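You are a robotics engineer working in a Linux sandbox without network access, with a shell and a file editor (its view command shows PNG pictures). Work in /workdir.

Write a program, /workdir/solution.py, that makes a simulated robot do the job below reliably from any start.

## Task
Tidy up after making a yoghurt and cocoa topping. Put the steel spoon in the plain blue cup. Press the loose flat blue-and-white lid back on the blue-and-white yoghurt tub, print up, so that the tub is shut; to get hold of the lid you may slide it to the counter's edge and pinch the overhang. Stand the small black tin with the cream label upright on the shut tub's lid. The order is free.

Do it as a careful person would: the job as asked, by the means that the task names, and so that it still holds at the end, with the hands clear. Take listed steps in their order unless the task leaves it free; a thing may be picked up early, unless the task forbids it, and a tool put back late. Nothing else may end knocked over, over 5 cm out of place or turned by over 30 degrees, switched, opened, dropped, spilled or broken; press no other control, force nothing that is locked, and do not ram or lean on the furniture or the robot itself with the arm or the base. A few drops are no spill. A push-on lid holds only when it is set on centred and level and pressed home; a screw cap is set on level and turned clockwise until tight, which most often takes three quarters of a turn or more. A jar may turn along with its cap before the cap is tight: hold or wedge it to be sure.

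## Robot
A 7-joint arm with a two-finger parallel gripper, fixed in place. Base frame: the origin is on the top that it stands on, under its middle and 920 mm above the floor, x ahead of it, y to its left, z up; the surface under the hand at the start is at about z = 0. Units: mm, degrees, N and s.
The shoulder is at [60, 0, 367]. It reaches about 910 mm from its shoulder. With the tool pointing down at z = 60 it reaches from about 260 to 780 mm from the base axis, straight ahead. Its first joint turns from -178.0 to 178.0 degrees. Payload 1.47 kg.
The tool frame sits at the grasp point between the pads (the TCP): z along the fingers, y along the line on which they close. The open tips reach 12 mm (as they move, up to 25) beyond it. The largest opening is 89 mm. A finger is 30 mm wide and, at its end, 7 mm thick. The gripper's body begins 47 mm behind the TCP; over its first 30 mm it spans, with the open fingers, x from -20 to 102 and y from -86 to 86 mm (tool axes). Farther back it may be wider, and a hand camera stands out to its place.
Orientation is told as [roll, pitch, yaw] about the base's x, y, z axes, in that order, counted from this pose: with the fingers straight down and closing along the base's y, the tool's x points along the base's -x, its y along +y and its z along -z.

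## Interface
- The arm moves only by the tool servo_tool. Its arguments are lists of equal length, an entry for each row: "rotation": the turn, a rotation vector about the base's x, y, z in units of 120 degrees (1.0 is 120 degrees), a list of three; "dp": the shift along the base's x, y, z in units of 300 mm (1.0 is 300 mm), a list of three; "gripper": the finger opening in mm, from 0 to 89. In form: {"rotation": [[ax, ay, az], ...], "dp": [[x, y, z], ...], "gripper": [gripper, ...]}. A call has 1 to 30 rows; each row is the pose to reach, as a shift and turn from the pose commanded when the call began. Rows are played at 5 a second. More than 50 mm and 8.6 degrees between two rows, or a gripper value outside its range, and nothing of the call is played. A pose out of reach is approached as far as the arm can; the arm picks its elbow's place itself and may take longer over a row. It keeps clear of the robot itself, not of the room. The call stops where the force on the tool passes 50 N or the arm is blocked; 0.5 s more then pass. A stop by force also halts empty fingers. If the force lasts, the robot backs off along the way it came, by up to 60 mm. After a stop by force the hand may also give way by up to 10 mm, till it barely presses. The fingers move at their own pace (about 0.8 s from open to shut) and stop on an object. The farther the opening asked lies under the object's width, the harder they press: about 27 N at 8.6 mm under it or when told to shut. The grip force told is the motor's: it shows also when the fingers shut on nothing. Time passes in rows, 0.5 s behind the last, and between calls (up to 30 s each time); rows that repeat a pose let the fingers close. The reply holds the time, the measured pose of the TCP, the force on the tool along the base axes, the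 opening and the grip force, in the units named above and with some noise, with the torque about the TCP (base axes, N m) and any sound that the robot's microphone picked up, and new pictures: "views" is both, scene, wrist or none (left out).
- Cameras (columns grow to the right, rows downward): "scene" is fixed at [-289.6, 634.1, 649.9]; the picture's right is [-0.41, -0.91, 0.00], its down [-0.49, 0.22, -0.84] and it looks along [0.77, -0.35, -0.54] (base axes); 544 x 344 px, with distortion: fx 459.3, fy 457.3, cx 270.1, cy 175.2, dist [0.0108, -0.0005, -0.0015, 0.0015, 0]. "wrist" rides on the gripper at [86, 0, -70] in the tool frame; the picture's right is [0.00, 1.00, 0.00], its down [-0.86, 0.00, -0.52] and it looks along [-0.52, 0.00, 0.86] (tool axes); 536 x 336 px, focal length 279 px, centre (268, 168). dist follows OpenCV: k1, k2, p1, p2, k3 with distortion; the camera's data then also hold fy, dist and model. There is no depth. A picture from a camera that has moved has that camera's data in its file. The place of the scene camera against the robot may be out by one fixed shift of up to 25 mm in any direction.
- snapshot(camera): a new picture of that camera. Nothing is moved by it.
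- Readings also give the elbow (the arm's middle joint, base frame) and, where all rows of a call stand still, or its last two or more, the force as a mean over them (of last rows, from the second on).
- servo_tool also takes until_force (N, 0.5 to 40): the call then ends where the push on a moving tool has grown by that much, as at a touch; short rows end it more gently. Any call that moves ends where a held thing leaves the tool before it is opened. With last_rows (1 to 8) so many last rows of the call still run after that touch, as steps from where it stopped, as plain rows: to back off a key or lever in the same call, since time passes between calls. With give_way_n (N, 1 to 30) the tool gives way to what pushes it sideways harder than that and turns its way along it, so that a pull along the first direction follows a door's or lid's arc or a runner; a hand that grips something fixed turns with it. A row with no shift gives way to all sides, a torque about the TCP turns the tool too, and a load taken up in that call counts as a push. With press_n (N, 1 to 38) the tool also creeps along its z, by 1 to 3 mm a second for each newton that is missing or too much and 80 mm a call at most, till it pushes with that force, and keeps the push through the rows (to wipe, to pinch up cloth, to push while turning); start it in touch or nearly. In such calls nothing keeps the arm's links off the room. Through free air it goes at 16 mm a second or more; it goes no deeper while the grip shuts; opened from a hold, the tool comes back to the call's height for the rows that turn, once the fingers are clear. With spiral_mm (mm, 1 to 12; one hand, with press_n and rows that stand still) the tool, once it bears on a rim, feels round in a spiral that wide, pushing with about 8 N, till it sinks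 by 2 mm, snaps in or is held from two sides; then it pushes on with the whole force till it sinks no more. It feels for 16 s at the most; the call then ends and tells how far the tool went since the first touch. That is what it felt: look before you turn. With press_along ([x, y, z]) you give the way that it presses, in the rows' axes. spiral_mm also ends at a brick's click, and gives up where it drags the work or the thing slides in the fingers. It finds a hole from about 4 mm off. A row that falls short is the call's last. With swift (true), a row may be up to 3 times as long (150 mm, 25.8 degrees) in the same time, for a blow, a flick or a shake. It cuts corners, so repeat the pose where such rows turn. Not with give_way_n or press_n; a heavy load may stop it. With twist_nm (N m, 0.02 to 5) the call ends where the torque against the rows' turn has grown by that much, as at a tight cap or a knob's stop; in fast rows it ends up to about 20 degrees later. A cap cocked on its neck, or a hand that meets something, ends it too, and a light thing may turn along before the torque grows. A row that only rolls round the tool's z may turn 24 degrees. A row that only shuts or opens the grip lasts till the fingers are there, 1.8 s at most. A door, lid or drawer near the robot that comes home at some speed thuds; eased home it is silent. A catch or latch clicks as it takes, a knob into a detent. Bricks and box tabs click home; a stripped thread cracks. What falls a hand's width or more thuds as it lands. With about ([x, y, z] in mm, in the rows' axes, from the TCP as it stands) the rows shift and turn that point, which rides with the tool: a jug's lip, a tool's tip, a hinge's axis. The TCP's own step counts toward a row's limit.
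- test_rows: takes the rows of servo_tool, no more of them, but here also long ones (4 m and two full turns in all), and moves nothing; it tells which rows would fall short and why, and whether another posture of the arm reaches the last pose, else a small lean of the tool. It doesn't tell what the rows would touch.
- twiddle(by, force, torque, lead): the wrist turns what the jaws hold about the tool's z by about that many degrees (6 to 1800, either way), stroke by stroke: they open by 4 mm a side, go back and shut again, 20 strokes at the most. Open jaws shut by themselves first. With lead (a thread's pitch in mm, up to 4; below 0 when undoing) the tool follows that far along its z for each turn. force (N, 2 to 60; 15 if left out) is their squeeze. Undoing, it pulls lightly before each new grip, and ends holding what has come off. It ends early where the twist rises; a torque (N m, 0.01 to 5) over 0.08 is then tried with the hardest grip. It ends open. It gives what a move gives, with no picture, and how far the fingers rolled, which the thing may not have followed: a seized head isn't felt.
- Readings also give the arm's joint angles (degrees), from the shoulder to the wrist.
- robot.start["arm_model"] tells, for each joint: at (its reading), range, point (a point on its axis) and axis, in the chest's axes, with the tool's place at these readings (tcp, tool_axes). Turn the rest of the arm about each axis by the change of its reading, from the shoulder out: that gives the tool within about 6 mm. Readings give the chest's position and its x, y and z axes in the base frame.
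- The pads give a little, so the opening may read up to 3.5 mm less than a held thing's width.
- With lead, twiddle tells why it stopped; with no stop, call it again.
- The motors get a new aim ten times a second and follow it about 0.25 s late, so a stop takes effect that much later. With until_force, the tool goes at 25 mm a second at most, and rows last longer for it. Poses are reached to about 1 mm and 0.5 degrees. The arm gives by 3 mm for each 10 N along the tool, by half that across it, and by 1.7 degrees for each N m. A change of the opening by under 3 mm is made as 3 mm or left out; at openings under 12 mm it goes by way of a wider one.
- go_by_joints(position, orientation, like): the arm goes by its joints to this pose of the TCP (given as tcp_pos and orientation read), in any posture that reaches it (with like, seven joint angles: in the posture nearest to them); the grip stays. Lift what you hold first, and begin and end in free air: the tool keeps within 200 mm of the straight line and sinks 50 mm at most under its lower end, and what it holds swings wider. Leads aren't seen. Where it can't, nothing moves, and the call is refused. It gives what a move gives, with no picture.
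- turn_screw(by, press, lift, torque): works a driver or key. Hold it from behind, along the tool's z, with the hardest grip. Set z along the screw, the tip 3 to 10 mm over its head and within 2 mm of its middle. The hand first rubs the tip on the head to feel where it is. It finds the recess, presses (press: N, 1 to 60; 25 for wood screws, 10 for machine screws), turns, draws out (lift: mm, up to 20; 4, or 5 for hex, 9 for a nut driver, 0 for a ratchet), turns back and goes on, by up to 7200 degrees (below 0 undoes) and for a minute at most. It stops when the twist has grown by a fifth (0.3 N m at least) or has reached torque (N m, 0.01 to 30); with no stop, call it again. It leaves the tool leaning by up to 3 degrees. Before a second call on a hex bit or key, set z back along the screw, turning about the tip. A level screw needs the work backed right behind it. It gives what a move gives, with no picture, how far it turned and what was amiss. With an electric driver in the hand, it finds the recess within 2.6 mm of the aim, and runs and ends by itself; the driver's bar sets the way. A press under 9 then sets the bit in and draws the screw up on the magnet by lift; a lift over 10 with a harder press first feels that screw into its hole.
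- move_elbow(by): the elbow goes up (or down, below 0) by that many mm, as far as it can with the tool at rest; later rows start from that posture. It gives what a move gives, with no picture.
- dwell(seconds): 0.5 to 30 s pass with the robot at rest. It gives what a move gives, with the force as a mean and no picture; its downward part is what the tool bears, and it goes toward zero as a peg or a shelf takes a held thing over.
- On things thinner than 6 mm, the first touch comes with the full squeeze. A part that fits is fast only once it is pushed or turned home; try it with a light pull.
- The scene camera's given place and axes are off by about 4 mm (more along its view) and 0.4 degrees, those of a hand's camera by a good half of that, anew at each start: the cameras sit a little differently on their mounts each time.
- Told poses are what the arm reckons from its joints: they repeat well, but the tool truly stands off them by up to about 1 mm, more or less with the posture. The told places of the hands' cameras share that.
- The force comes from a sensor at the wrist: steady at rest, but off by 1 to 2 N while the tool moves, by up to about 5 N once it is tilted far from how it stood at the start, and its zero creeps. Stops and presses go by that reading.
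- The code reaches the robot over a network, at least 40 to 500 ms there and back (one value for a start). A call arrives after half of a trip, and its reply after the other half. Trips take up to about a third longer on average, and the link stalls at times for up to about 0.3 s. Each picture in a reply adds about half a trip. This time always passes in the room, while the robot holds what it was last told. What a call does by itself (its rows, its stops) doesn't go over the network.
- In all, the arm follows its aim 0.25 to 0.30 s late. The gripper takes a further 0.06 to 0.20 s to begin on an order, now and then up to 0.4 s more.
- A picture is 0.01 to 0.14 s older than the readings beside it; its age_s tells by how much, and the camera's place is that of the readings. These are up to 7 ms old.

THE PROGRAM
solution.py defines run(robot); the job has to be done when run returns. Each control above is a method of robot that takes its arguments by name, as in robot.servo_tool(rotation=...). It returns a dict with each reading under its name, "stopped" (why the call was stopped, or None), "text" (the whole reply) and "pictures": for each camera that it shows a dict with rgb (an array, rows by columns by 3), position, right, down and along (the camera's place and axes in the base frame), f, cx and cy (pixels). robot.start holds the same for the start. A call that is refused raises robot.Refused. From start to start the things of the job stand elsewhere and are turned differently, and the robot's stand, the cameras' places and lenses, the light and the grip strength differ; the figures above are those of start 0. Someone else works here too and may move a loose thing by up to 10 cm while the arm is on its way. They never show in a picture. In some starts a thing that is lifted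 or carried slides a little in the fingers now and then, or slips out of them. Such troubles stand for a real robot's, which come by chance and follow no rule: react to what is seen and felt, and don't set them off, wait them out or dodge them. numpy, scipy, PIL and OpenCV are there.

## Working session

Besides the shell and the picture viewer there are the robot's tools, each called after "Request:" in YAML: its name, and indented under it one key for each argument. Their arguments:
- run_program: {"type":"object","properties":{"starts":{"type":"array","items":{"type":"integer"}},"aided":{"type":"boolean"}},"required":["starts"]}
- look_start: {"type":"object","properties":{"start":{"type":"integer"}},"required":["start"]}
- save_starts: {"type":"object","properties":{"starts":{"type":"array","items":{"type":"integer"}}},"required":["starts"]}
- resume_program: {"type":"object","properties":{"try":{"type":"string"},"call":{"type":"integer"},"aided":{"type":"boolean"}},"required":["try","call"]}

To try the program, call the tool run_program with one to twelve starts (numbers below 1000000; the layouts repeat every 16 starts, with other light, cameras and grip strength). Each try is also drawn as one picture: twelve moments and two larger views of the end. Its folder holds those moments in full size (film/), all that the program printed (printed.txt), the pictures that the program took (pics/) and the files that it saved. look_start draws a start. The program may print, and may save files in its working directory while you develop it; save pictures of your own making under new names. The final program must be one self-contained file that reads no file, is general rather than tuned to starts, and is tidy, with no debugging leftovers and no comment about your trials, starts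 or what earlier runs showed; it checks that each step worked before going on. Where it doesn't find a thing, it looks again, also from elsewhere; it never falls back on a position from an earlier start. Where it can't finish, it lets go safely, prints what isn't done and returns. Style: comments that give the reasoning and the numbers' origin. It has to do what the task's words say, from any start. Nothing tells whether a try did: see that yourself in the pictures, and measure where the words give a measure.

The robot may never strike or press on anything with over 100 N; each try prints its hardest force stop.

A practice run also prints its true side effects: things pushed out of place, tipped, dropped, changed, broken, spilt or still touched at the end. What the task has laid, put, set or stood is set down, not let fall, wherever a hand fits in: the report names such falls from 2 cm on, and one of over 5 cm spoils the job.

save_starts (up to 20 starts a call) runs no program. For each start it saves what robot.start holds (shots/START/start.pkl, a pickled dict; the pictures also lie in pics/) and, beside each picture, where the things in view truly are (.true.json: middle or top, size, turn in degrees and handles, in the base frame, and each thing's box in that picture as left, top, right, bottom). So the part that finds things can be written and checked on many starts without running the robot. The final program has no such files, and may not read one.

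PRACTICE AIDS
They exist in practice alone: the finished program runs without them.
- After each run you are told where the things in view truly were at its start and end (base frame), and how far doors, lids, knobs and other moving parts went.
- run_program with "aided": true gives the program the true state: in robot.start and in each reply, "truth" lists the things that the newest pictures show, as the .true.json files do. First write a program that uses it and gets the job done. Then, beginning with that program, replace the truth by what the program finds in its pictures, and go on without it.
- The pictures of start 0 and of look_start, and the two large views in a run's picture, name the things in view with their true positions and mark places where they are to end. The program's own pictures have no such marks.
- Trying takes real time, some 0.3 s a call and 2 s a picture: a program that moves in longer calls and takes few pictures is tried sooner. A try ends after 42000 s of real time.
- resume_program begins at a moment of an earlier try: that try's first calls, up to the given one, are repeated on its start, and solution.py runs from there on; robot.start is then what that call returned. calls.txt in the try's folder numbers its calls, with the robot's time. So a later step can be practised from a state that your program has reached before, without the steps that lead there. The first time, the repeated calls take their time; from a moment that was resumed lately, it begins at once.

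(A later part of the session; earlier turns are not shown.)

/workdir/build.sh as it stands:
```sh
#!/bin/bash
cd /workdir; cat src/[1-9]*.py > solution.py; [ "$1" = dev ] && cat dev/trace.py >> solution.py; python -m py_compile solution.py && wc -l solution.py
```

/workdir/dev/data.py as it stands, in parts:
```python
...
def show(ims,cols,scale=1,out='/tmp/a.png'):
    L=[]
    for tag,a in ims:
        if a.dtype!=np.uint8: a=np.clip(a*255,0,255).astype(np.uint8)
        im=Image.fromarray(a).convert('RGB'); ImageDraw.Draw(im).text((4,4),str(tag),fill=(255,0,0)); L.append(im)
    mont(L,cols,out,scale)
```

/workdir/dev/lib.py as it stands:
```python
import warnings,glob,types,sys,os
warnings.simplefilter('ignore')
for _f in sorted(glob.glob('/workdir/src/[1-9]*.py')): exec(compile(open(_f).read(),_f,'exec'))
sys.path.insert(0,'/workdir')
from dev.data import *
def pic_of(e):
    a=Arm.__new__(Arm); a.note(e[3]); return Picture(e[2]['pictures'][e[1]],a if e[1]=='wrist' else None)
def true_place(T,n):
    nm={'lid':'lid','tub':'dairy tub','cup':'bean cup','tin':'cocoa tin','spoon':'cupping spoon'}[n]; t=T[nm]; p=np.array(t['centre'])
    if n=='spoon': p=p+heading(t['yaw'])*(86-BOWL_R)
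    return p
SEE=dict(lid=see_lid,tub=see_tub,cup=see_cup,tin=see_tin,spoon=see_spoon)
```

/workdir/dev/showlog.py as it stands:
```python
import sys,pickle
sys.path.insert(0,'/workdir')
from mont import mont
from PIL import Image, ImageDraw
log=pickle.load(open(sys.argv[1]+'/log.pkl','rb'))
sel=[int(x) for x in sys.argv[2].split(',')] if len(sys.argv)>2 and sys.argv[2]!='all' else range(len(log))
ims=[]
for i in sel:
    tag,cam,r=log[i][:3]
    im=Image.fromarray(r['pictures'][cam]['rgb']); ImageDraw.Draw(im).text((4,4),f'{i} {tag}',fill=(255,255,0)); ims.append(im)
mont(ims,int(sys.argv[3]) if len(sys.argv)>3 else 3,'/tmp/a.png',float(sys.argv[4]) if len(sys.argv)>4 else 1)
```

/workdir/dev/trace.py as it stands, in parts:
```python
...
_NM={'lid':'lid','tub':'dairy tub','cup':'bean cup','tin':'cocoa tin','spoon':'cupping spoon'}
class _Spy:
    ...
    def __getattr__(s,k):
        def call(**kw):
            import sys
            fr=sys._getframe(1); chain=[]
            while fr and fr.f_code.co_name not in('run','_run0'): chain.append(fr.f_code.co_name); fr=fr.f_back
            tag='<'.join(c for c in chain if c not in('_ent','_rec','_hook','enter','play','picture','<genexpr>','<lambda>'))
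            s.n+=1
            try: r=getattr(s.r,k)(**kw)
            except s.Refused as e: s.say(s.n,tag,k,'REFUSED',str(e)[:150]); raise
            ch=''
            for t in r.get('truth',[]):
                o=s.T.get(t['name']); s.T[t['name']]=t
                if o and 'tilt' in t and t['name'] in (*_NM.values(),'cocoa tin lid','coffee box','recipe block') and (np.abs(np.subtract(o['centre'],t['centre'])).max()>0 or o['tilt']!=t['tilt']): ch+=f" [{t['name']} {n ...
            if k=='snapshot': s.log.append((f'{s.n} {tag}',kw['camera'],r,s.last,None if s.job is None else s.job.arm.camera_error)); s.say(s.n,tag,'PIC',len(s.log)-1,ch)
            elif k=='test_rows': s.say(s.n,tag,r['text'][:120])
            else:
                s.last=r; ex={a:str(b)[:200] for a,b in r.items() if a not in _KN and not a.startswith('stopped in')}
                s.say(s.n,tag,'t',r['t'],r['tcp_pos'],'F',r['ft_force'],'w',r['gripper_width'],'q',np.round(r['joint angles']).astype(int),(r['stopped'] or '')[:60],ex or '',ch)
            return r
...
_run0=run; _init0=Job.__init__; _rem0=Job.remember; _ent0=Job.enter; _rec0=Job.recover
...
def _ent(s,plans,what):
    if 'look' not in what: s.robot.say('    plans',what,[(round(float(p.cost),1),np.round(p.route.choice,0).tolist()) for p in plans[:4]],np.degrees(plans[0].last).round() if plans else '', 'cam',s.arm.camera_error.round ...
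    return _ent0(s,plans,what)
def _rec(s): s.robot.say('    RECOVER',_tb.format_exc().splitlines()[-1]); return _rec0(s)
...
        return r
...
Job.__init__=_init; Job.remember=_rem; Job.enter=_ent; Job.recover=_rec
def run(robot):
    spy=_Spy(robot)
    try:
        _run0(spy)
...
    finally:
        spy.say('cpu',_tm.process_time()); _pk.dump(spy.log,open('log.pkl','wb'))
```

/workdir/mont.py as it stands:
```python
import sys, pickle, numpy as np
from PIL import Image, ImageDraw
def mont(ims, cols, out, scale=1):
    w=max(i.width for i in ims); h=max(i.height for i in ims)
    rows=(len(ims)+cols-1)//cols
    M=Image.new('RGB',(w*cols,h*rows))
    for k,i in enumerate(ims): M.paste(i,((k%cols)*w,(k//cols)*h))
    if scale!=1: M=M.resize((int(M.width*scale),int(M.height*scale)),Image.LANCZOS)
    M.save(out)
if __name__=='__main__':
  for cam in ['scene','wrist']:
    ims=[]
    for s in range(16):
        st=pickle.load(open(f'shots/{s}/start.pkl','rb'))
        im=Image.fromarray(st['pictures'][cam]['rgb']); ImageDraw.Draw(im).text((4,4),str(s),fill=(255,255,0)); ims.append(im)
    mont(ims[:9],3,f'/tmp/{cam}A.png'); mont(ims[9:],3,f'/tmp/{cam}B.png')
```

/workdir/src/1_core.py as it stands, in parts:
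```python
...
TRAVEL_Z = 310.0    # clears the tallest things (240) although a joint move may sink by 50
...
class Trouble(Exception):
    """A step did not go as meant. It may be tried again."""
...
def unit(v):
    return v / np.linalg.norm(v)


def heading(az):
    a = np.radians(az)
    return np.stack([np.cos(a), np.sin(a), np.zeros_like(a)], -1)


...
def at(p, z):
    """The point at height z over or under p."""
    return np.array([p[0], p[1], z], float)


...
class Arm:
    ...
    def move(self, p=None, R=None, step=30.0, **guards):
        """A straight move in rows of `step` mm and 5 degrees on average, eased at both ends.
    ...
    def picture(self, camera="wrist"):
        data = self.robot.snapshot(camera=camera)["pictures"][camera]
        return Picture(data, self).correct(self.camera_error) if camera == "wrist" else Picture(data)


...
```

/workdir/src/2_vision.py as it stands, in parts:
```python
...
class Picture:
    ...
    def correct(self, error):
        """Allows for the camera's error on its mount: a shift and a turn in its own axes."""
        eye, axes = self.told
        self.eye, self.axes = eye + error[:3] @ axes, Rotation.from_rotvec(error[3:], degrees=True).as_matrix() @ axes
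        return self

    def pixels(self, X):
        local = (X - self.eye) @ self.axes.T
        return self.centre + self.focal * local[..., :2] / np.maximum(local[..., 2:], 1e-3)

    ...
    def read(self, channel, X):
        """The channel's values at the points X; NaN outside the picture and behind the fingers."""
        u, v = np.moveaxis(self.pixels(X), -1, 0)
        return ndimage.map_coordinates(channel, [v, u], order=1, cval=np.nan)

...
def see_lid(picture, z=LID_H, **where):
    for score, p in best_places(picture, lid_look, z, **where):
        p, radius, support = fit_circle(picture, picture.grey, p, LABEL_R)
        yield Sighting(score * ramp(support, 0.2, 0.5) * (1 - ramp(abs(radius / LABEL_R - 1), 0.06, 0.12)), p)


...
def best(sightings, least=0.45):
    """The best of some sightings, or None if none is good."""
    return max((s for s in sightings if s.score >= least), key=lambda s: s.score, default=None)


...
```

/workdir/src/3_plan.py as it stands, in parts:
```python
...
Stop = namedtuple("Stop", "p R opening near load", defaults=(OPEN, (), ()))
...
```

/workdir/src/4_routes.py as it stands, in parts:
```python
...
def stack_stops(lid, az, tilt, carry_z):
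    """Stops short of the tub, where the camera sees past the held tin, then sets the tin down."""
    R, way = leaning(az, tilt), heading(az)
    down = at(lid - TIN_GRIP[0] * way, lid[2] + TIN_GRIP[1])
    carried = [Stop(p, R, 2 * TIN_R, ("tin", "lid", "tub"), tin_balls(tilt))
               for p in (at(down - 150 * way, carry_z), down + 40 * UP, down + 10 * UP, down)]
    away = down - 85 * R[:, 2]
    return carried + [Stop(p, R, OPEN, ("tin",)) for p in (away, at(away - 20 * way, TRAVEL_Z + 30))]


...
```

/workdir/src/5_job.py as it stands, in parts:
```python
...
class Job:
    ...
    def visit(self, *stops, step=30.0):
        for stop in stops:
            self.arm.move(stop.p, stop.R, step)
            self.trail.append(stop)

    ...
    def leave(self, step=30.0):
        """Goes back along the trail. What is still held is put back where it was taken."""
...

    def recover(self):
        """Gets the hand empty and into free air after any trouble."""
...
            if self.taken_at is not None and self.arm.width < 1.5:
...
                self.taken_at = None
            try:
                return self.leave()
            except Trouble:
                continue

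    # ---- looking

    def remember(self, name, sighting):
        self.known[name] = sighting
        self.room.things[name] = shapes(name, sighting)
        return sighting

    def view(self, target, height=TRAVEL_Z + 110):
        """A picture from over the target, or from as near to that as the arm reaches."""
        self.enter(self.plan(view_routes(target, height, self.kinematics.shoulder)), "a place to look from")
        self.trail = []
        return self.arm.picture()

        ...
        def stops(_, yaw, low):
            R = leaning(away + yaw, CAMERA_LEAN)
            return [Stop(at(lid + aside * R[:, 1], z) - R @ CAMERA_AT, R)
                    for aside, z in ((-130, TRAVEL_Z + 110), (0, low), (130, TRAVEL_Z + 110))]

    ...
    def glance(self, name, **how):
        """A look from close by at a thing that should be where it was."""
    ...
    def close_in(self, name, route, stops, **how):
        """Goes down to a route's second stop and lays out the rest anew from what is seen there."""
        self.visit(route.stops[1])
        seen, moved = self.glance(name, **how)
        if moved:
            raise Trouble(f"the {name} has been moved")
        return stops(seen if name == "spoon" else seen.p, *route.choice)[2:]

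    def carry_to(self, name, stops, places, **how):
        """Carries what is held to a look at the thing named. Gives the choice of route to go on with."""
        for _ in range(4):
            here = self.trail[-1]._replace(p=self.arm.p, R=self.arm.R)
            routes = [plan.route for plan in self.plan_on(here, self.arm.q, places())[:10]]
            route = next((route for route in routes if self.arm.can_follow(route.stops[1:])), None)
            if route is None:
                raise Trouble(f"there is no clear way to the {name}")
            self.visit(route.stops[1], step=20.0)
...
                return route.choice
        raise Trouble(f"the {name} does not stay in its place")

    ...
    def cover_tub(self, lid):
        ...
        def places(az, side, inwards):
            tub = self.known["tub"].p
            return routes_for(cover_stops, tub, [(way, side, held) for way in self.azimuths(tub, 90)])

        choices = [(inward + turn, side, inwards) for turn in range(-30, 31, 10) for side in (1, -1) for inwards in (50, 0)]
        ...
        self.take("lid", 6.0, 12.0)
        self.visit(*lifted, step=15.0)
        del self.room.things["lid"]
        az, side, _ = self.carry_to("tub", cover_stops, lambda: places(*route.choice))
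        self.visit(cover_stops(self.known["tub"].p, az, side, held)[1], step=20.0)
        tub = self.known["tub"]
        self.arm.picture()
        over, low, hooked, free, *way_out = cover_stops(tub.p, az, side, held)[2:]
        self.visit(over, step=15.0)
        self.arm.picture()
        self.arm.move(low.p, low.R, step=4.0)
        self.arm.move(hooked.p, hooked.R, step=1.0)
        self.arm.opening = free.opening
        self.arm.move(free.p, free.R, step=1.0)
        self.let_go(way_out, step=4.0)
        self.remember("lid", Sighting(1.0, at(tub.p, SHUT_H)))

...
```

View /tmp/a.png

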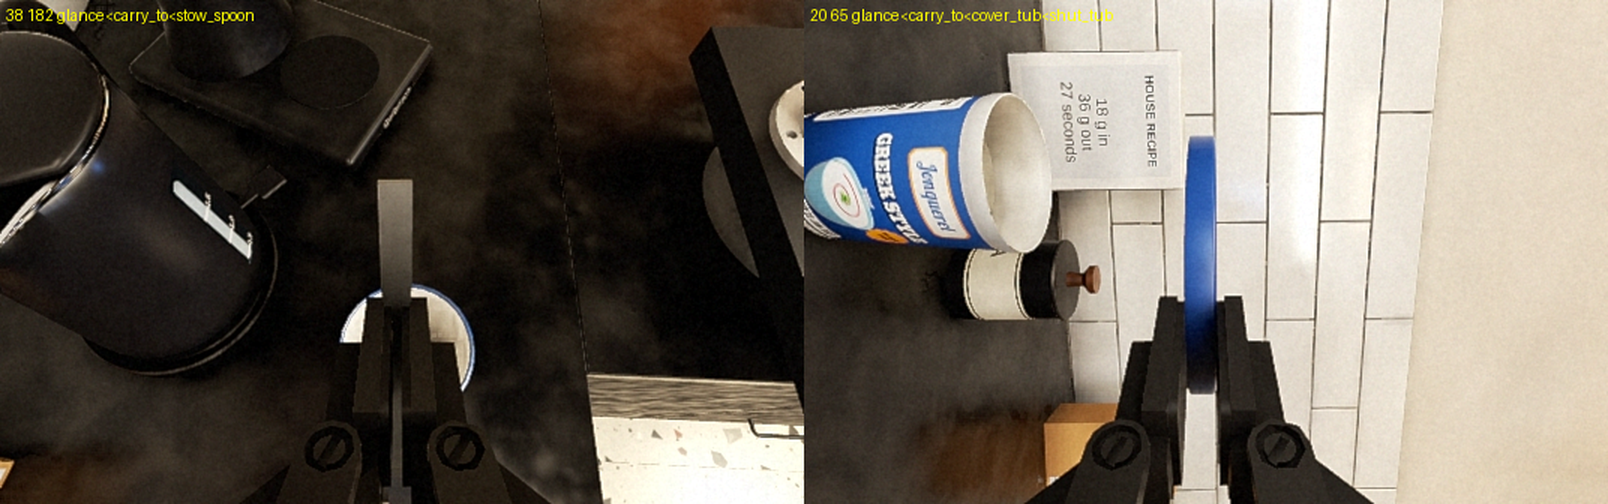

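```bash
cd /workdir && python - <<'E'
import re
p='src/5_job.py'; s=open(p).read()
a=s.index("    def recover(self):"); b=s.index("    # ---- looking")
s=s[:a]+'''    def recover(self):
        """Gets the hand empty and into free air after any trouble."""
        for _ in range(len(self.trail) + 2):
            if self.taken_at is not None and self.arm.width < 1.5:
                # It has slipped out and may lie on the trail now, so the way out is straight up.
                inwards = 30 * unit(self.kinematics.shoulder - self.arm.p)
                self.trail = [Stop(at(self.arm.p + inwards, max(self.arm.p[2], TRAVEL_Z)), self.arm.R)]
                self.taken_at = None
            try:
                return self.leave()
            except Trouble:
                continue

'''+s[b:]
s=s.replace('''            if not self.glance(name, **how)[1]:
''','''            if name == "tub" or not self.glance(name, **how)[1]:
''')
s=s.replace('''        tub, moved = self.glance("tub")
        if moved:
            raise Trouble("the tub has been moved")
''','''        tub = self.known["tub"]
        self.arm.picture()
''')
s=s.replace('''        self.visit(over, step=15.0)
        self.arm.move(low.p''','''        self.visit(over, step=15.0)
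        self.arm.picture()
        self.arm.move(low.p''')
s=s.replace('''        before, grip, *lifted = self.close_in("lid", route, pinch_stops)
''','''        self.visit(route.stops[1])
        if self.glance("lid")[1]:
            raise Trouble("moved")
        before, grip, *lifted = route.stops[2:]
''')
open(p,'w').write(s)
p='src/4_routes.py'; s=open(p).read()
s=s.replace("at(down - 90 * way, carry_z)","at(down - 150 * way, carry_z)")
open(p,'w').write(s)
p='dev/trace.py'; s=open(p).read()
s=s.replace("if o and 'tilt' in t and","if o and 'tilt' in t and t['name'] in (*_NM.values(),'cocoa tin lid','coffee box','recipe block') and")
s=s.replace("round(p.cost,1)","round(float(p.cost),1)")
s=s.replace("if c not in('play','picture',","if c not in('_ent','_rec','_hook','enter','play','picture',")
s=s.replace("ex={a:b for a,b in r.items() if a not in _KN}","ex={a:str(b)[:200] for a,b in r.items() if a not in _KN and not a.startswith('stopped in')}")
s=s.replace("Job.__init__=_init;",'''def _snap(name,after=False):
    f=getattr(Job,name)
    def _hook(s,*a,**k):
        s.arm.picture(); r=f(s,*a,**k)
        if after: s.arm.picture()
        return r
    setattr(Job,name,_hook)
_snap('creep'); _snap('take',True); _snap('let_go')
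Job.__init__=_init;''')
s=s.replace("    try: _run0(spy)\n",'''    try:
        _run0(spy)
        for n in ('tub','cup'):
            for d in (0,1): spy.job.view(spy.job.known[n].p-d*150*spy.job.room.edge.inward,450)
''')
open(p,'w').write(s)
E
./build.sh dev
```

```text
1317 solution.py
```

Request:
run_program:
  starts: [32,33,34,35]
  aided: true

```text
start 32: the program ran to its end; ended at 305 s after 182 calls; force stops 0; side effects: none; picture: runs/030_start32/film.png
truly, at the start (base frame, mm): cupping spoon middle [341.0, 403.0, 7.0], turned 175.0 degrees; bean cup middle [405.0, 171.0, 43.0], turned 25.0 degrees; dairy tub middle [487.0, 679.0, 55.0], turned -76.0 degrees; cocoa tin middle [606.0, 583.0, 43.0], turned 169.0 degrees; lid middle [330.0, 532.0, 5.0], turned -90.0 degrees
truly, at the end (base frame, mm): cupping spoon middle [407.0, 134.0, 77.0], turned 93.0 degrees; bean cup middle [405.0, 171.0, 43.0], turned 25.0 degrees; dairy tub middle [488.0, 680.0, 55.0], turned -75.0 degrees; cocoa tin middle [477.0, 677.0, 155.0], turned -143.0 degrees; lid middle [488.0, 680.0, 108.0], turned -62.0 degrees; kettle lid middle [616.0, 96.0, 215.0], turned to -0.0 degrees (shut 0.0, open 82.0)
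truly, parts that move: kettle lid turns from 0 (shut) to 82 (open) degrees: -0 at the start, -0 to -0 on the way, -0 at the end; kettle switch turns from 0 (shut) to 14 (open) degrees: -0 at the start, -0 to -0 on the way, -0 at the end; bottle fridge door turns from 0 (shut) to 100 (open) degrees: 0 at the start, 0 to 0 on the way, 0 at the end
tin: the lid is not where it was
done: ['lid', 'spoon', 'tin']

start 33: the program ran to its end; ended at 213 s after 123 calls; force stops 0; side effects: none; picture: runs/030_start33/film.png
truly, at the start (base frame, mm): cupping spoon middle [422.0, 371.0, 7.0], turned 27.0 degrees; bean cup middle [612.0, 502.0, 43.0], turned 25.0 degrees; dairy tub middle [470.0, 505.0, 55.0], turned 0.0 degrees; cocoa tin middle [750.0, 419.0, 43.0], turned 58.0 degrees; lid middle [330.0, 533.0, 5.0], turned -90.0 degrees
truly, at the end (base frame, mm): cupping spoon middle [618.0, 533.0, 73.0], turned -99.0 degrees; bean cup middle [612.0, 502.0, 43.0], turned 25.0 degrees; dairy tub middle [470.0, 506.0, 55.0], turned -1.0 degrees; cocoa tin middle [750.0, 419.0, 43.0], turned 58.0 degrees; lid middle [330.0, 533.0, 5.0], turned -90.0 degrees; cocoa tin lid middle [750.0, 419.0, 100.0], turned 58.0 degrees; coffee box middle [750.0, 303.0, 85.0], turned -98.0 degrees
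truly, parts that move: kettle lid turns from 0 (shut) to 82 (open) degrees: -0 at the start, -0 to -0 on the way, -0 at the end; kettle switch turns from 0 (shut) to 14 (open) degrees: -0 at the start, -0 to -0 on the way, -0 at the end
lid: the hand met something on its way
tin: the tub is not shut
lid: the hand met something on its way
tin: the tub is not shut
lid: the hand met something on its way
tin: the tub is not shut
lid: the hand met something on its way
tin: the tub is not shut
done: ['spoon']

start 34: the program ran to its end; ended at 260 s after 155 calls; force stops 0; side effects: none; picture: runs/030_start34/film.png
truly, at the start (base frame, mm): cupping spoon middle [446.0, -320.0, 7.0], turned -39.0 degrees; bean cup middle [468.0, -614.0, 43.0], turned -89.0 degrees; dairy tub middle [731.0, -475.0, 55.0], turned -176.0 degrees; cocoa tin middle [617.0, -615.0, 43.0], turned 76.0 degrees; lid middle [637.0, -330.0, 5.0], turned 180.0 degrees; kettle lid middle [201.0, -616.0, 215.0], turned to -0.0 degrees (shut 0.0, open 82.0); kettle middle [174.0, -625.0, 114.0], turned -160.0 degrees; kettle switch middle [119.0, -542.0, 38.0], turned to -0.0 degrees (shut 0.0, open 14.0); kettle base middle [204.0, -614.0, 12.0], turned -160.0 degrees; shop grinder grind dial middle [-126.0, -463.0, 522.0], turned to 60.0 degrees (shut 0.0, open 120.0)
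truly, at the end (base frame, mm): cupping spoon middle [458.0, -645.0, 73.0], turned 63.0 degrees; bean cup middle [468.0, -614.0, 43.0], turned -89.0 degrees; dairy tub middle [731.0, -475.0, 55.0], turned -176.0 degrees; cocoa tin middle [734.0, -476.0, 155.0], turned 82.0 degrees; lid middle [731.0, -475.0, 108.0], turned -167.0 degrees; cocoa tin lid middle [734.0, -476.0, 213.0], turned 82.0 degrees; coffee box middle [407.0, -750.0, 85.0], turned 172.0 degrees; kettle middle [174.0, -625.0, 114.0], turned -160.0 degrees
truly, parts that move: kettle lid turns from 0 (shut) to 82 (open) degrees: -0 at the start, -0 to -0 on the way, -0 at the end; kettle switch turns from 0 (shut) to 14 (open) degrees: -0 at the start, -0 to -0 on the way, -0 at the end; shop grinder grind dial turns from 0 (shut) to 120 (open) degrees: 60 at the start, 60 to 60 on the way, 60 at the end
done: ['lid', 'spoon', 'tin']

start 35: the program ran to its end; ended at 700 s after 335 calls; force stops 0; side effects: none; picture: runs/030_start35/film.png
truly, at the start (base frame, mm): cupping spoon middle [511.0, 55.0, 7.0], turned -117.0 degrees; bean cup middle [595.0, -63.0, 43.0], turned -137.0 degrees; dairy tub middle [820.0, 217.0, 55.0], turned 178.0 degrees; cocoa tin middle [890.0, -137.0, 43.0], turned -85.0 degrees; lid middle [629.0, 162.0, 5.0], turned -135.0 degrees
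truly, at the end (base frame, mm): cupping spoon middle [597.0, -94.0, 73.0], turned 94.0 degrees; bean cup middle [595.0, -63.0, 43.0], turned -137.0 degrees; dairy tub middle [823.0, 217.0, 55.0], turned 176.0 degrees; cocoa tin middle [893.0, -136.0, 43.0], turned -82.0 degrees; lid middle [823.0, 217.0, 108.0], turned -116.0 degrees; kettle lid middle [522.0, -349.0, 215.0], turned to -0.0 degrees (shut 0.0, open 82.0)
truly, parts that move: kettle lid turns from 0 (shut) to 82 (open) degrees: -0 at the start, -0 to -0 on the way, -0 at the end; bottle fridge door turns from 0 (shut) to 100 (open) degrees: 0 at the start, 0 to 0 on the way, 0 at the end; kettle switch turns from 0 (shut) to 14 (open) degrees: -0 at the start, -0 to -0 on the way, -0 at the end
tin: the lid is not where it was
spoon: the cup is not where it was
tin: the lid is not where it was
spoon: the cup is not where it was
tin: the lid is not where it was
spoon: the cup is not where it was
tin: the lid is not where it was
done: ['lid', 'spoon']
```

```bash
cd /workdir && cat > dev/tr.sh <<'E'
#!/bin/bash
# tr.sh RUN from-pattern nlines
sed -e 's/ q \[[^]]*\]//; s/<shut_tub//; s/<get_bearings//; s/  */ /g' runs/$1/trace.txt | grep -v "can_follow" | grep -A${3:-30} -m1 -E "$2" | cut -c1-${4:-200}
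E
chmod +x dev/tr.sh; dev/tr.sh 030_start33 "plans push" 16; echo; dev/tr.sh 030_start32 "plans pinch" 62
```

```text
 plans push the lid [(14.5, [-190.0, 60.0]), (14.5, [-190.0, 60.0]), (14.6, [-180.0, 59.0]), (14.8, [-180.0, 59.0])] [ 67. 23. -0. 89. 0. 68. -103.] cam [ 1.97 -0.53 -4.01 0.09 -0.17 0.17]
35 jump<push_lid t 67.8 [350.9, 528.7, 310.0] F [-0.1, -0.2, 0.0] w 88.8 
36 grip<push_lid t 69.3 [350.8, 528.7, 310.0] F [0.1, 0.1, -0.1] w 70.0 
38 move<visit<close_in<push_lid t 71.5 [350.0, 529.1, 134.9] F [0.0, -0.2, -0.1] w 70.0 
39 glance<close_in<push_lid PIC 16 
 seen lid [328.8 532.4 9.5] 1.00 err [-1.2 -0.6]
40 move<visit<push_lid t 73.6 [387.9, 521.8, 48.0] F [0.2, 0.0, 0.2] w 70.0 
41 push_lid PIC 17 
42 feel<creep<push_lid t 76.8 [387.4, 523.3, 27.0] F [-0.5, -0.6, 1.7] w 70.0 stopped in row 9: the force on the tool changed by as much a 
 RECOVER <run_path>.Trouble: the hand met something on its way
43 move<leave<recover t 77.7 [386.7, 520.5, 47.4] F [0.0, 0.1, -0.1] w 70.0 
44 move<leave<recover t 79.2 [350.0, 529.6, 135.9] F [0.1, 0.2, 0.5] w 70.0 
45 move<leave<recover t 81.1 [350.2, 528.7, 309.3] F [0.2, 0.0, -0.1] w 70.0 
 RECOVER <run_path>.Trouble: the tub is not shut
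46 jump<view<find<stow_spoon t 84.3 [581.6, 475.6, 315.5] F [-0.1, 0.1, 0.0] w 70.0 
47 grip<view<find<stow_spoon t 85.8 [581.5, 475.5, 315.7] F [0.3, 0.4, 0.2] w 88.8 
48 view<find<stow_spoon PIC 18 

 plans pinch the lid [(15.2, [-0.0, 1.0, 50.0]), (15.7, [-0.0, -1.0, 50.0]), (16.9, [10.0, 1.0, 50.0]), (17.3, [10.0, -1.0, 50.0])] [100. 47. -5. 102. -82. 90. 58.] cam [ 2.1 -2.46 -1.12 0.23 0.19 0.1
53 jump<cover_tub t 102.0 [166.2, 530.8, 310.1] F [0.4, -0.2, 0.8] w 88.8 
54 grip<cover_tub t 103.7 [166.6, 530.9, 309.7] F [0.5, 0.1, 1.2] w 39.6 
56 move<visit<cover_tub t 106.0 [167.5, 530.3, 124.5] F [0.4, 0.0, 1.1] w 39.6 
57 glance<cover_tub PIC 20 
 seen lid [264.4 533.5 9.5] 1.00 err [-6.6 2.5]
58 move<visit<cover_tub t 107.9 [167.2, 531.4, 5.4] F [0.6, 0.0, 1.3] w 39.6 
59 cover_tub PIC 21 
60 feel<creep<cover_tub t 111.8 [206.9, 530.2, 5.5] F [0.3, -0.2, 0.9] w 39.6 
61 cover_tub PIC 22 
62 grip<take<cover_tub t 113.9 [206.6, 530.2, 4.8] F [0.3, -0.2, 0.7] w 9.7 
63 cover_tub PIC 23 
64 move<visit<cover_tub t 115.4 [206.8, 530.9, 21.5] F [0.5, -0.1, 1.0] w 10.4 [lid [271 532 14] tilt 10 yaw -83.0]
65 move<visit<cover_tub t 117.2 [257.3, 530.9, 70.3] F [0.5, -0.2, 0.6] w 9.9 [lid [321 532 63] tilt 10 yaw -83.0]
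66 move<visit<cover_tub t 119.9 [256.6, 530.3, 215.3] F [0.4, 0.1, 0.9] w 9.9 [lid [321 531 208] tilt 10 yaw -84.0]
68 move<visit<carry_to<cover_tub t 122.3 [332.1, 626.1, 215.4] F [0.4, 0.2, 0.8] w 9.9 [lid [392 648 208] tilt 10 yaw -65.0]
69 move<visit<cover_tub t 124.2 [427.1, 657.9, 185.3] F [0.2, -0.2, 1.0] w 9.9 [lid [487 680 178] tilt 10 yaw -64.0]
70 cover_tub PIC 24 [lid [487 680 177] tilt 10 yaw -64.0]
71 move<visit<cover_tub t 125.8 [430.2, 658.8, 146.0] F [0.4, -0.2, 0.9] w 9.9 [lid [489 680 130] tilt 18 yaw -65.0]
72 cover_tub PIC 25 
73 move<cover_tub t 127.9 [430.8, 659.6, 126.8] F [0.5, 0.0, 1.4] w 9.7 [lid [490 681 116] tilt 11 yaw -64.0]
74 move<cover_tub t 129.2 [428.2, 658.2, 126.9] F [1.4, 0.0, 1.1] w 9.7 [lid [488 679 116] tilt 11 yaw -65.0]
75 move<cover_tub t 130.5 [428.0, 658.3, 128.8] F [0.1, 0.1, 0.7] w 13.6 
76 cover_tub PIC 26 
77 grip<let_go<cover_tub t 132.0 [427.8, 658.4, 129.8] F [0.3, 0.0, 0.6] w 13.6 
78 move<leave<let_go<cover_tub t 134.1 [401.4, 648.6, 129.1] F [0.6, -0.1, 0.7] w 13.6 [lid [487 679 109] tilt 0 yaw -64.0]
79 move<leave<let_go<cover_tub t 135.3 [385.5, 643.3, 168.8] F [0.7, 0.4, 1.2] w 13.6 
80 move<leave<let_go<cover_tub t 137.0 [371.8, 639.4, 310.4] F [0.5, 0.1, 1.0] w 13.6 
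 seen lid [486.9 678.4 113. ] 1.00 err [-0.1 -0.6]
81 jump<view<find t 140.0 [467.0, 647.0, 316.7] F [0.3, 0.3, 0.5] w 13.6 
82 grip<view<find t 141.9 [466.5, 646.0, 315.8] F [0.5, 0.3, 0.5] w 88.8 
83 view<find PIC 27 
 seen tin [606.8 581.1 115. ] 0.93 err [ 0.8 -1.9]
 seen lid [487.2 678.1 113. ] 1.00 err [ 0.2 -0.9]
 plans press the lid [(5.5, [39.0, 30.0]), (5.5, [39.0, 30.0]), (6.0, [59.0, 30.0]), (6.1, [39.0, 40.0])] [ 61. 67. -2. 56. -17. 30. 34.] cam [ 2.1 -2.46 -1.12 0.23 0.19 0.16]
84 jump<press_lid t 146.7 [440.8, 640.4, 310.4] F [0.6, 0.4, 0.4] w 88.8 
85 grip<press_lid t 148.6 [440.9, 640.5, 309.9] F [0.5, 0.4, 0.4] w 0.0 
87 move<visit<press_lid t 150.3 [464.0, 659.5, 212.5] F [0.6, 0.2, 0.7] w 0.0 
88 move<visit<press_lid t 151.6 [488.1, 678.1, 149.7] F [0.7, 0.2, 0.6] w 0.0 
89 feel<press_lid t 153.4 [486.9, 678.5, 142.6] F [0.6, 0.5, 1.0] w 0.0 stopped in row 6: the force on the tool changed by as much a 
90 press_lid t 155.7 [487.3, 678.8, 142.0] F [-0.9, -1.1, 13.6] w 0.0 
91 press_lid t 158.0 [486.8, 678.6, 140.6] F [-1.4, -3.1, 25.1] w 0.0 {'heard': 'snap'} [lid [487 679 108] tilt 0 yaw -64.0]
92 move<press_lid t 159.2 [483.2, 671.6, 147.3] F [0.5, 0.1, 0.2] w 0.0 [dairy tub [488 680 55] tilt 0 yaw -75.0] [lid [488 680 108] tilt 0 yaw -62.0]
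93 move<leave<press_lid t 160.6 [464.4, 659.2, 212.9] F [0.5, 0.1, 0.2] w 0.0 
94 move<leave<press_lid t 162.1 [440.7, 641.0, 309.9] F [0.4, 0.0, 0.2] w 0.0 
95 jump<view<find<stand_tin t 163.8 [580.9, 553.7, 315.8] F [0.6, -0.2, 0.2] w 0.0 
96 grip<view<find<stand_tin t 165.9 [581.2, 553.1, 316.0] F [0.5, 0.2, 0.2] w 88.8 
97 view<find<stand_tin PIC 28 
 seen tin [606.1 582.4 115. ] 1.00 err [ 0.1 -0.6]
 plans the tin [(43.6, [43.0, 66.0, 235.0]), (43.7, [43.0, 60.0, 235.0]), (44.2, [43.0, 60.0, 235.0]), (44.6, [43.0, 60.0, 280.0])] [ 50. 51. -1. 95. 10. -33. -5.] cam [ 2.1 -2.46 -1.12 0.23 0.19 0.16
98 jump<stand_tin t 171.0 [517.8, 498.7, 309.7] F [0.6, 0.1, 0.1] w 88.8 
99 grip<stand_tin t 172.3 [517.9, 499.0, 309.6] F [0.6, -0.1, 0.3] w 84.0 
101 move<visit<close_in<stand_tin t 174.6 [547.2, 526.7, 109.5] F [0.3, 0.2, 0.3] w 84.0 
102 glance<close_in<stand_tin PIC 29 
 seen tin [606.4 582.1 115. ] 0.88 err [ 0.4 -0.9]
103 move<visit<stand_tin t 176.4 [567.3, 545.7, 78.1] F [0.6, -0.3, 0.2] w 84.0 
104 stand_tin PIC 30 
105 feel<creep<stand_tin t 179.6 [601.0, 576.0, 56.4] F [0.3, 0.2, 0.2] w 84.0 
106 stand_tin PIC 31 
107 grip<take<stand_tin t 182.2 [600.6, 576.2, 56.5] F [0.2, -0.1, 0.4] w 70.0 [cocoa tin [607 582 43] tilt 0 yaw 168.0] [cocoa tin lid [607 582 100] tilt 0 yaw 168.0]
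108 stand_tin PIC 32 
109 move<visit<stand_tin t 183.8 [600.6, 576.6, 86.8] F [0.8, 0.0, -1.0] w 70.0 [cocoa tin [607 583 73] tilt 0 yaw 168.0] [cocoa tin lid [607 583 131] tilt 0 yaw 168.0]
110 move<visit<stand_tin t 186.5 [586.2, 562.8, 235.3] F [0.4, 0.1, -0.8] w 70.0 [cocoa tin [593 569 221] tilt 0 yaw 168.0] [cocoa tin lid [593 569 279] tilt 0 yaw 168.0]
```

```bash
cd /workdir && dev/tr.sh 030_start32 "^110 " 50 210 | grep -v "^.*leave<recover" | cut -c1-230; python dev/showlog.py runs/030_start32 20,21,22,23,24,25,26,30,31 3 1
```

```text
110 move<visit<stand_tin t 186.5 [586.2, 562.8, 235.3] F [0.4, 0.1, -0.8] w 70.0 [cocoa tin [593 569 221] tilt 0 yaw 168.0] [cocoa tin lid [593 569 279] tilt 0 yaw 168.0]
112 move<visit<carry_to<stand_tin t 189.5 [404.8, 543.3, 235.3] F [0.2, -0.1, -1.0] w 70.0 [cocoa tin [409 551 221] tilt 0 yaw -177.0] [cocoa tin lid [410 551 279] tilt 0 yaw -177.0]
113 glance<carry_to<stand_tin PIC 33 
 RECOVER <run_path>.Trouble: the lid is not where it was
122 jump<view<find<stow_spoon t 208.1 [373.7, 189.4, 315.7] F [0.8, 0.3, 0.0] w 83.6 
123 grip<view<find<stow_spoon t 209.4 [373.8, 189.7, 315.7] F [0.5, 0.6, 0.4] w 88.8 
124 view<find<stow_spoon PIC 34 
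 seen cup [405.1 170.3 85. ] 0.87 err [ 0.1 -0.7]
125 jump<view<find<stow_spoon t 212.9 [239.0, 401.1, 315.4] F [0.6, 0.3, 0.1] w 88.8 
126 view<find<stow_spoon PIC 35 
 seen cup [406.4 168.2 85. ] 0.89 err [ 1.4 -2.8]
 seen spoon [275.8 407.7 6. ] 1.00 err [ 1.6 -1.2]
 plans the spoon [(38.0, [0, 260]), (40.0, [0, 330]), (43.9, [-6, 260]), (44.1, [6, 260])] [ 52. 12. -0. 114. 0. 54. 56.] cam [ 2.1 -2.46 -1.12 0.23 0.19 0.16]
127 jump<stow_spoon t 217.8 [367.3, 400.4, 310.0] F [0.7, 0.2, -0.1] w 88.8 
128 grip<stow_spoon t 219.7 [367.4, 400.3, 309.9] F [0.7, 0.3, -0.1] w 29.5 
130 move<visit<close_in<stow_spoon t 221.8 [369.5, 400.0, 170.3] F [0.4, 0.3, -0.1] w 29.5 
131 glance<close_in<stow_spoon PIC 36 
 seen spoon [277.2 407.5 6. ] 0.93 err [ 3. -1.4]
132 move<visit<stow_spoon t 223.8 [379.5, 398.7, 51.7] F [0.3, 0.5, -0.1] w 29.5 
133 feel<stow_spoon t 227.8 [379.6, 399.7, 25.0] F [0.2, 0.0, 0.1] w 29.5 stopped in row 15: the force on the tool changed by as much 
134 move<visit<stow_spoon t 228.8 [379.7, 399.8, 26.0] F [0.4, 0.3, 0.1] w 29.5 
135 stow_spoon PIC 37 
136 grip<take<stow_spoon t 230.6 [379.7, 399.8, 25.8] F [0.3, 0.4, 0.1] w 4.1 [cupping spoon [341 403 7] tilt 2 yaw 175.0]
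137 stow_spoon PIC 38 
138 move<visit<stow_spoon t 234.1 [380.3, 399.3, 260.1] F [0.4, 0.1, -0.3] w 4.1 [cupping spoon [342 402 240] tilt 4 yaw 175.0]
140 move<visit<carry_to<stow_spoon t 239.1 [400.7, 278.7, 260.1] F [0.6, 0.3, 0.0] w 4.1 [cupping spoon [400 284 217] tilt 58 yaw 94.0]
141 glance<carry_to<stow_spoon PIC 39 
 seen cup [405.1 170.3 85. ] 0.73 err [ 0.1 -0.7]
142 move<visit<stow_spoon t 242.0 [407.1, 125.9, 221.2] F [0.6, 0.2, 0.3] w 3.6 [cupping spoon [407 132 177] tilt 62 yaw 93.0]
143 feel<stow_spoon t 245.8 [407.2, 131.2, 146.9] F [0.6, 0.3, 0.3] w 3.6 [cupping spoon [407 137 103] tilt 62 yaw 93.0]
144 feel<stow_spoon t 249.4 [406.9, 130.9, 122.8] F [0.8, 0.3, -0.1] w 3.6 stopped in row 14: the force on the tool changed by as much [cupping spoon [406 137 79] tilt 62 yaw 93.0]
145 stow_spoon PIC 40 
146 grip<let_go<stow_spoon t 252.0 [407.8, 131.1, 123.0] F [0.8, 0.3, 0.6] w 30.0 [cupping spoon [407 134 77] tilt 59 yaw 93.0]
147 move<leave<let_go<stow_spoon t 253.3 [404.9, 168.0, 147.6] F [0.6, 0.0, 0.3] w 30.0 
148 move<leave<let_go<stow_spoon t 255.2 [403.5, 197.5, 310.3] F [0.8, 0.3, 0.4] w 30.0 
149 jump<view<find<stand_tin t 259.2 [580.3, 554.8, 316.2] F [0.6, 0.0, 0.0] w 30.0 
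150 grip<view<find<stand_tin t 260.9 [580.3, 554.7, 316.0] F [0.6, -0.1, 0.0] w 88.8 
151 view<find<stand_tin PIC 41 
 seen tin [606.6 581.2 115. ] 1.00 err [-0.4 -0.8]
 plans the tin [(41.0, [43.0, 66.0, 235.0]), (41.6, [43.0, 66.0, 280.0]), (43.0, [53.0, 66.0, 235.0]), (43.1, [53.0, 66.0, 280.0])] [ 50. 51. -1. 95. 10. -33. -5.] cam [ 2.1 -2.46 -1.12 0.23 0.19 0.16]
152 jump<stand_tin t 265.6 [518.7, 497.7, 310.0] F [0.7, -0.2, 0.3] w 88.8 
153 grip<stand_tin t 266.9 [518.8, 497.9, 309.9] F [0.8, -0.1, 0.4] w 84.0 
155 move<visit<close_in<stand_tin t 269.3 [547.3, 525.3, 109.2] F [0.7, 0.0, 0.3] w 84.0 
```

View /tmp/a.png

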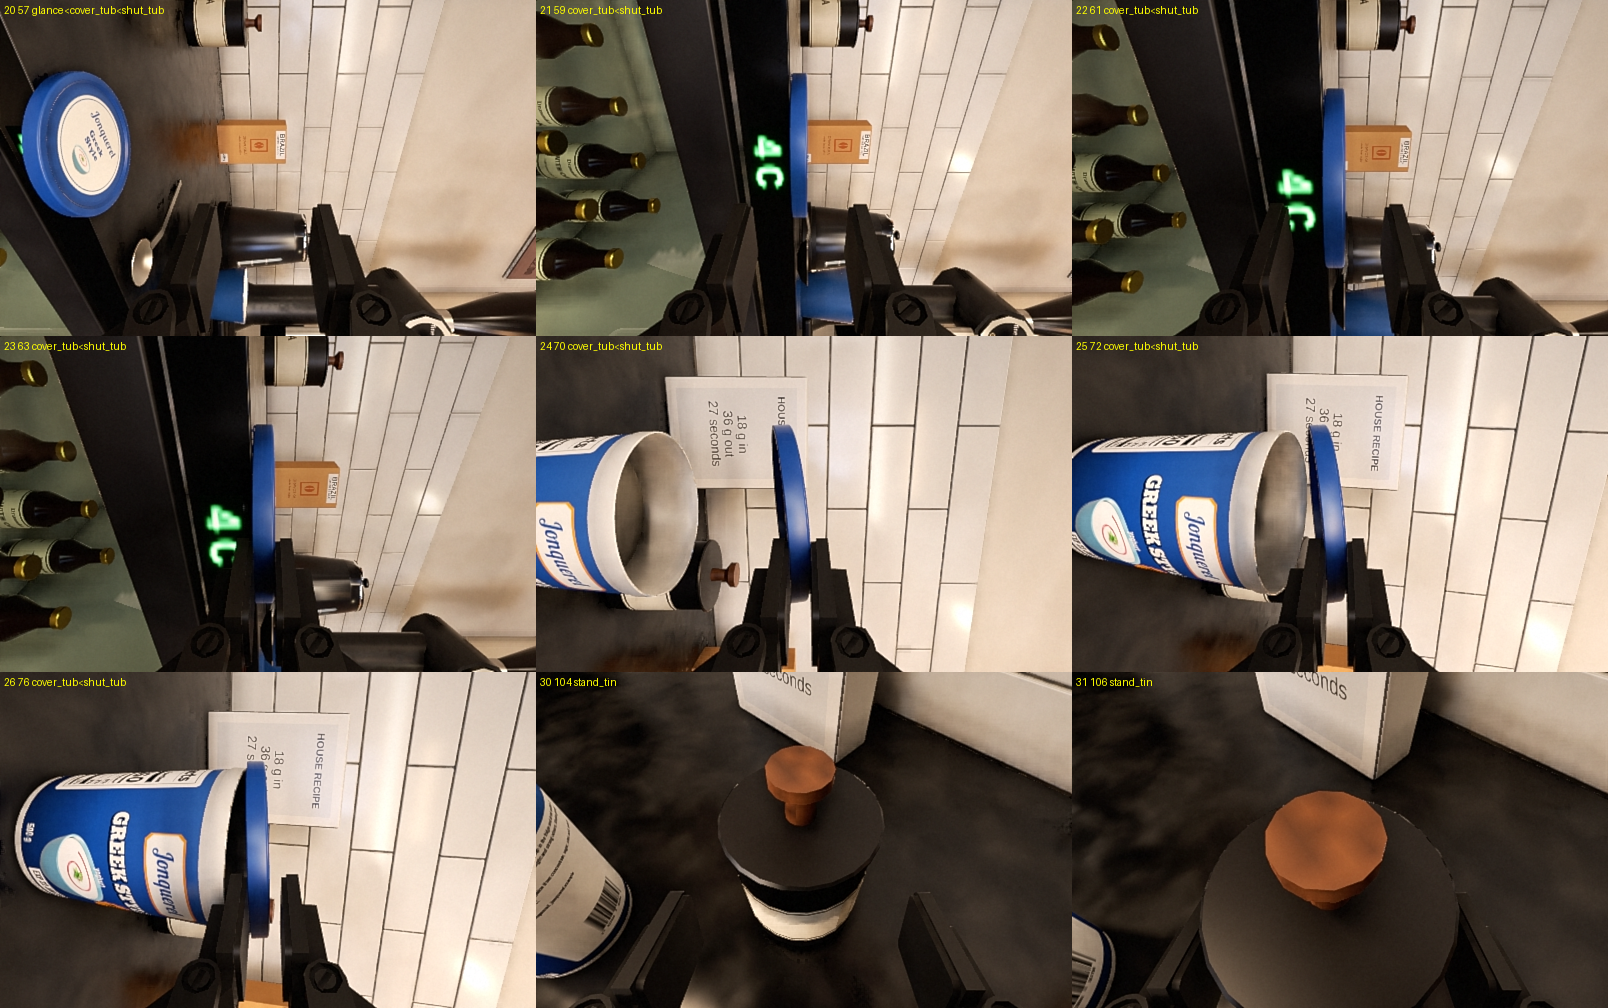

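```bash
cd /workdir && cat >> dev/lib.py <<'E'
def load(run):
    log=pickle.load(open(f'/workdir/runs/{run}/log.pkl','rb')); out=[]; T={}
    for e in log:
        T=dict(T); T.update({t['name']:t for t in e[2].get('truth',[])}); out.append((*e,T))
    return out
def cpic(e):
    p=pic_of(e)
    return p.correct(e[4]) if e[4] is not None and e[1]=='wrist' else p
def overlay(e,pts,scale=3,crop=None):
    pic=cpic(e); im=cv2.resize(np.array(e[2]['pictures'][e[1]]['rgb']),None,fx=scale,fy=scale,interpolation=cv2.INTER_CUBIC); allp=[]
    for X,col in pts:
        for u,v in pic.pixels(np.reshape(X,(-1,3))):
            cv2.circle(im,(int((u+.5)*scale),int((v+.5)*scale)),1,col,-1); allp.append((u,v))
    if crop:
        c=(np.mean(allp,0)*scale).astype(int); im=np.pad(im,((crop,crop),(crop,crop),(0,0)))[c[1]:c[1]+2*crop,c[0]:c[0]+2*crop]
    return im
E
python - <<'E'
exec(open('/workdir/dev/lib.py').read())
ims=[]; W=heading(np.arange(0,360,6.))
for run in ('029_start0','030_start32','030_start34','030_start35'):
    L=load(run); e=[e for e in L if 'glance' in e[0] and 'cover_tub' in e[0]][0]
    c=at(e[5]['lid']['centre'],9.5); pic=cpic(e); d=e[2]['pictures']['wrist']
    print(run,{k:v for k,v in d.items() if k not in('rgb','position','right','down','along')},e[4].round(2),pic.eye.round(1),[ (z,(best(see_lid(pic,z=z)).p-c)[:2].round(1)) for z in (9.5,8,6.5)])
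    ims.append((run,overlay(e,[(c+33.5*W,(255,0,0)),(c+49*W,(0,255,0)),(at(c,0)+49*W,(255,255,0))],3,260)))
L=load('030_start32'); ims.append((33,L[33][2]['pictures']['wrist']['rgb']))
L=load('030_start33'); ims.append((17,L[17][2]['pictures']['wrist']['rgb']))
show(ims,3)
E
```

```text
029_start0 {'f': 279.3, 'cx': 268.0, 'cy': 168.0, 'age_s': 0.09} [ 2.13 -0.85 -0.89  0.12  0.2  -0.41] [ 98.4 617.6 127.2] [(9.5, array([-3.2,  2.7])), (8, array([-1. ,  1.6])), (6.5, array([1.1, 0.5]))]
030_start32 {'f': 279.3, 'cx': 268.0, 'cy': 168.0, 'age_s': 0.048} [ 2.1  -2.46 -1.12  0.23  0.19  0.16] [ 97.1 618.1 126.4] [(9.5, array([-6.6,  2.5])), (8, array([-4.4,  1.4])), (6.5, array([-2.3,  0.4]))]
030_start34 {'f': 279.3, 'cx': 268.0, 'cy': 168.0, 'age_s': 0.039} [-0.4  -2.03  1.95  0.01  0.05 -0.2 ] [726.6 -97.  124.4] [(9.5, array([6.2, 8. ])), (8, array([5.1, 5.9])), (6.5, array([4.1, 3.8]))]
030_start35 {'f': 279.3, 'cx': 268.0, 'cy': 168.0, 'age_s': 0.043} [ 2.52  0.8   3.1   0.18 -0.03  0.36] [525.1 384.7 127.2] [(9.5, array([-0.9,  3.5])), (8, array([-0.1,  1.2])), (6.5, array([ 0.7, -1.1]))]
```

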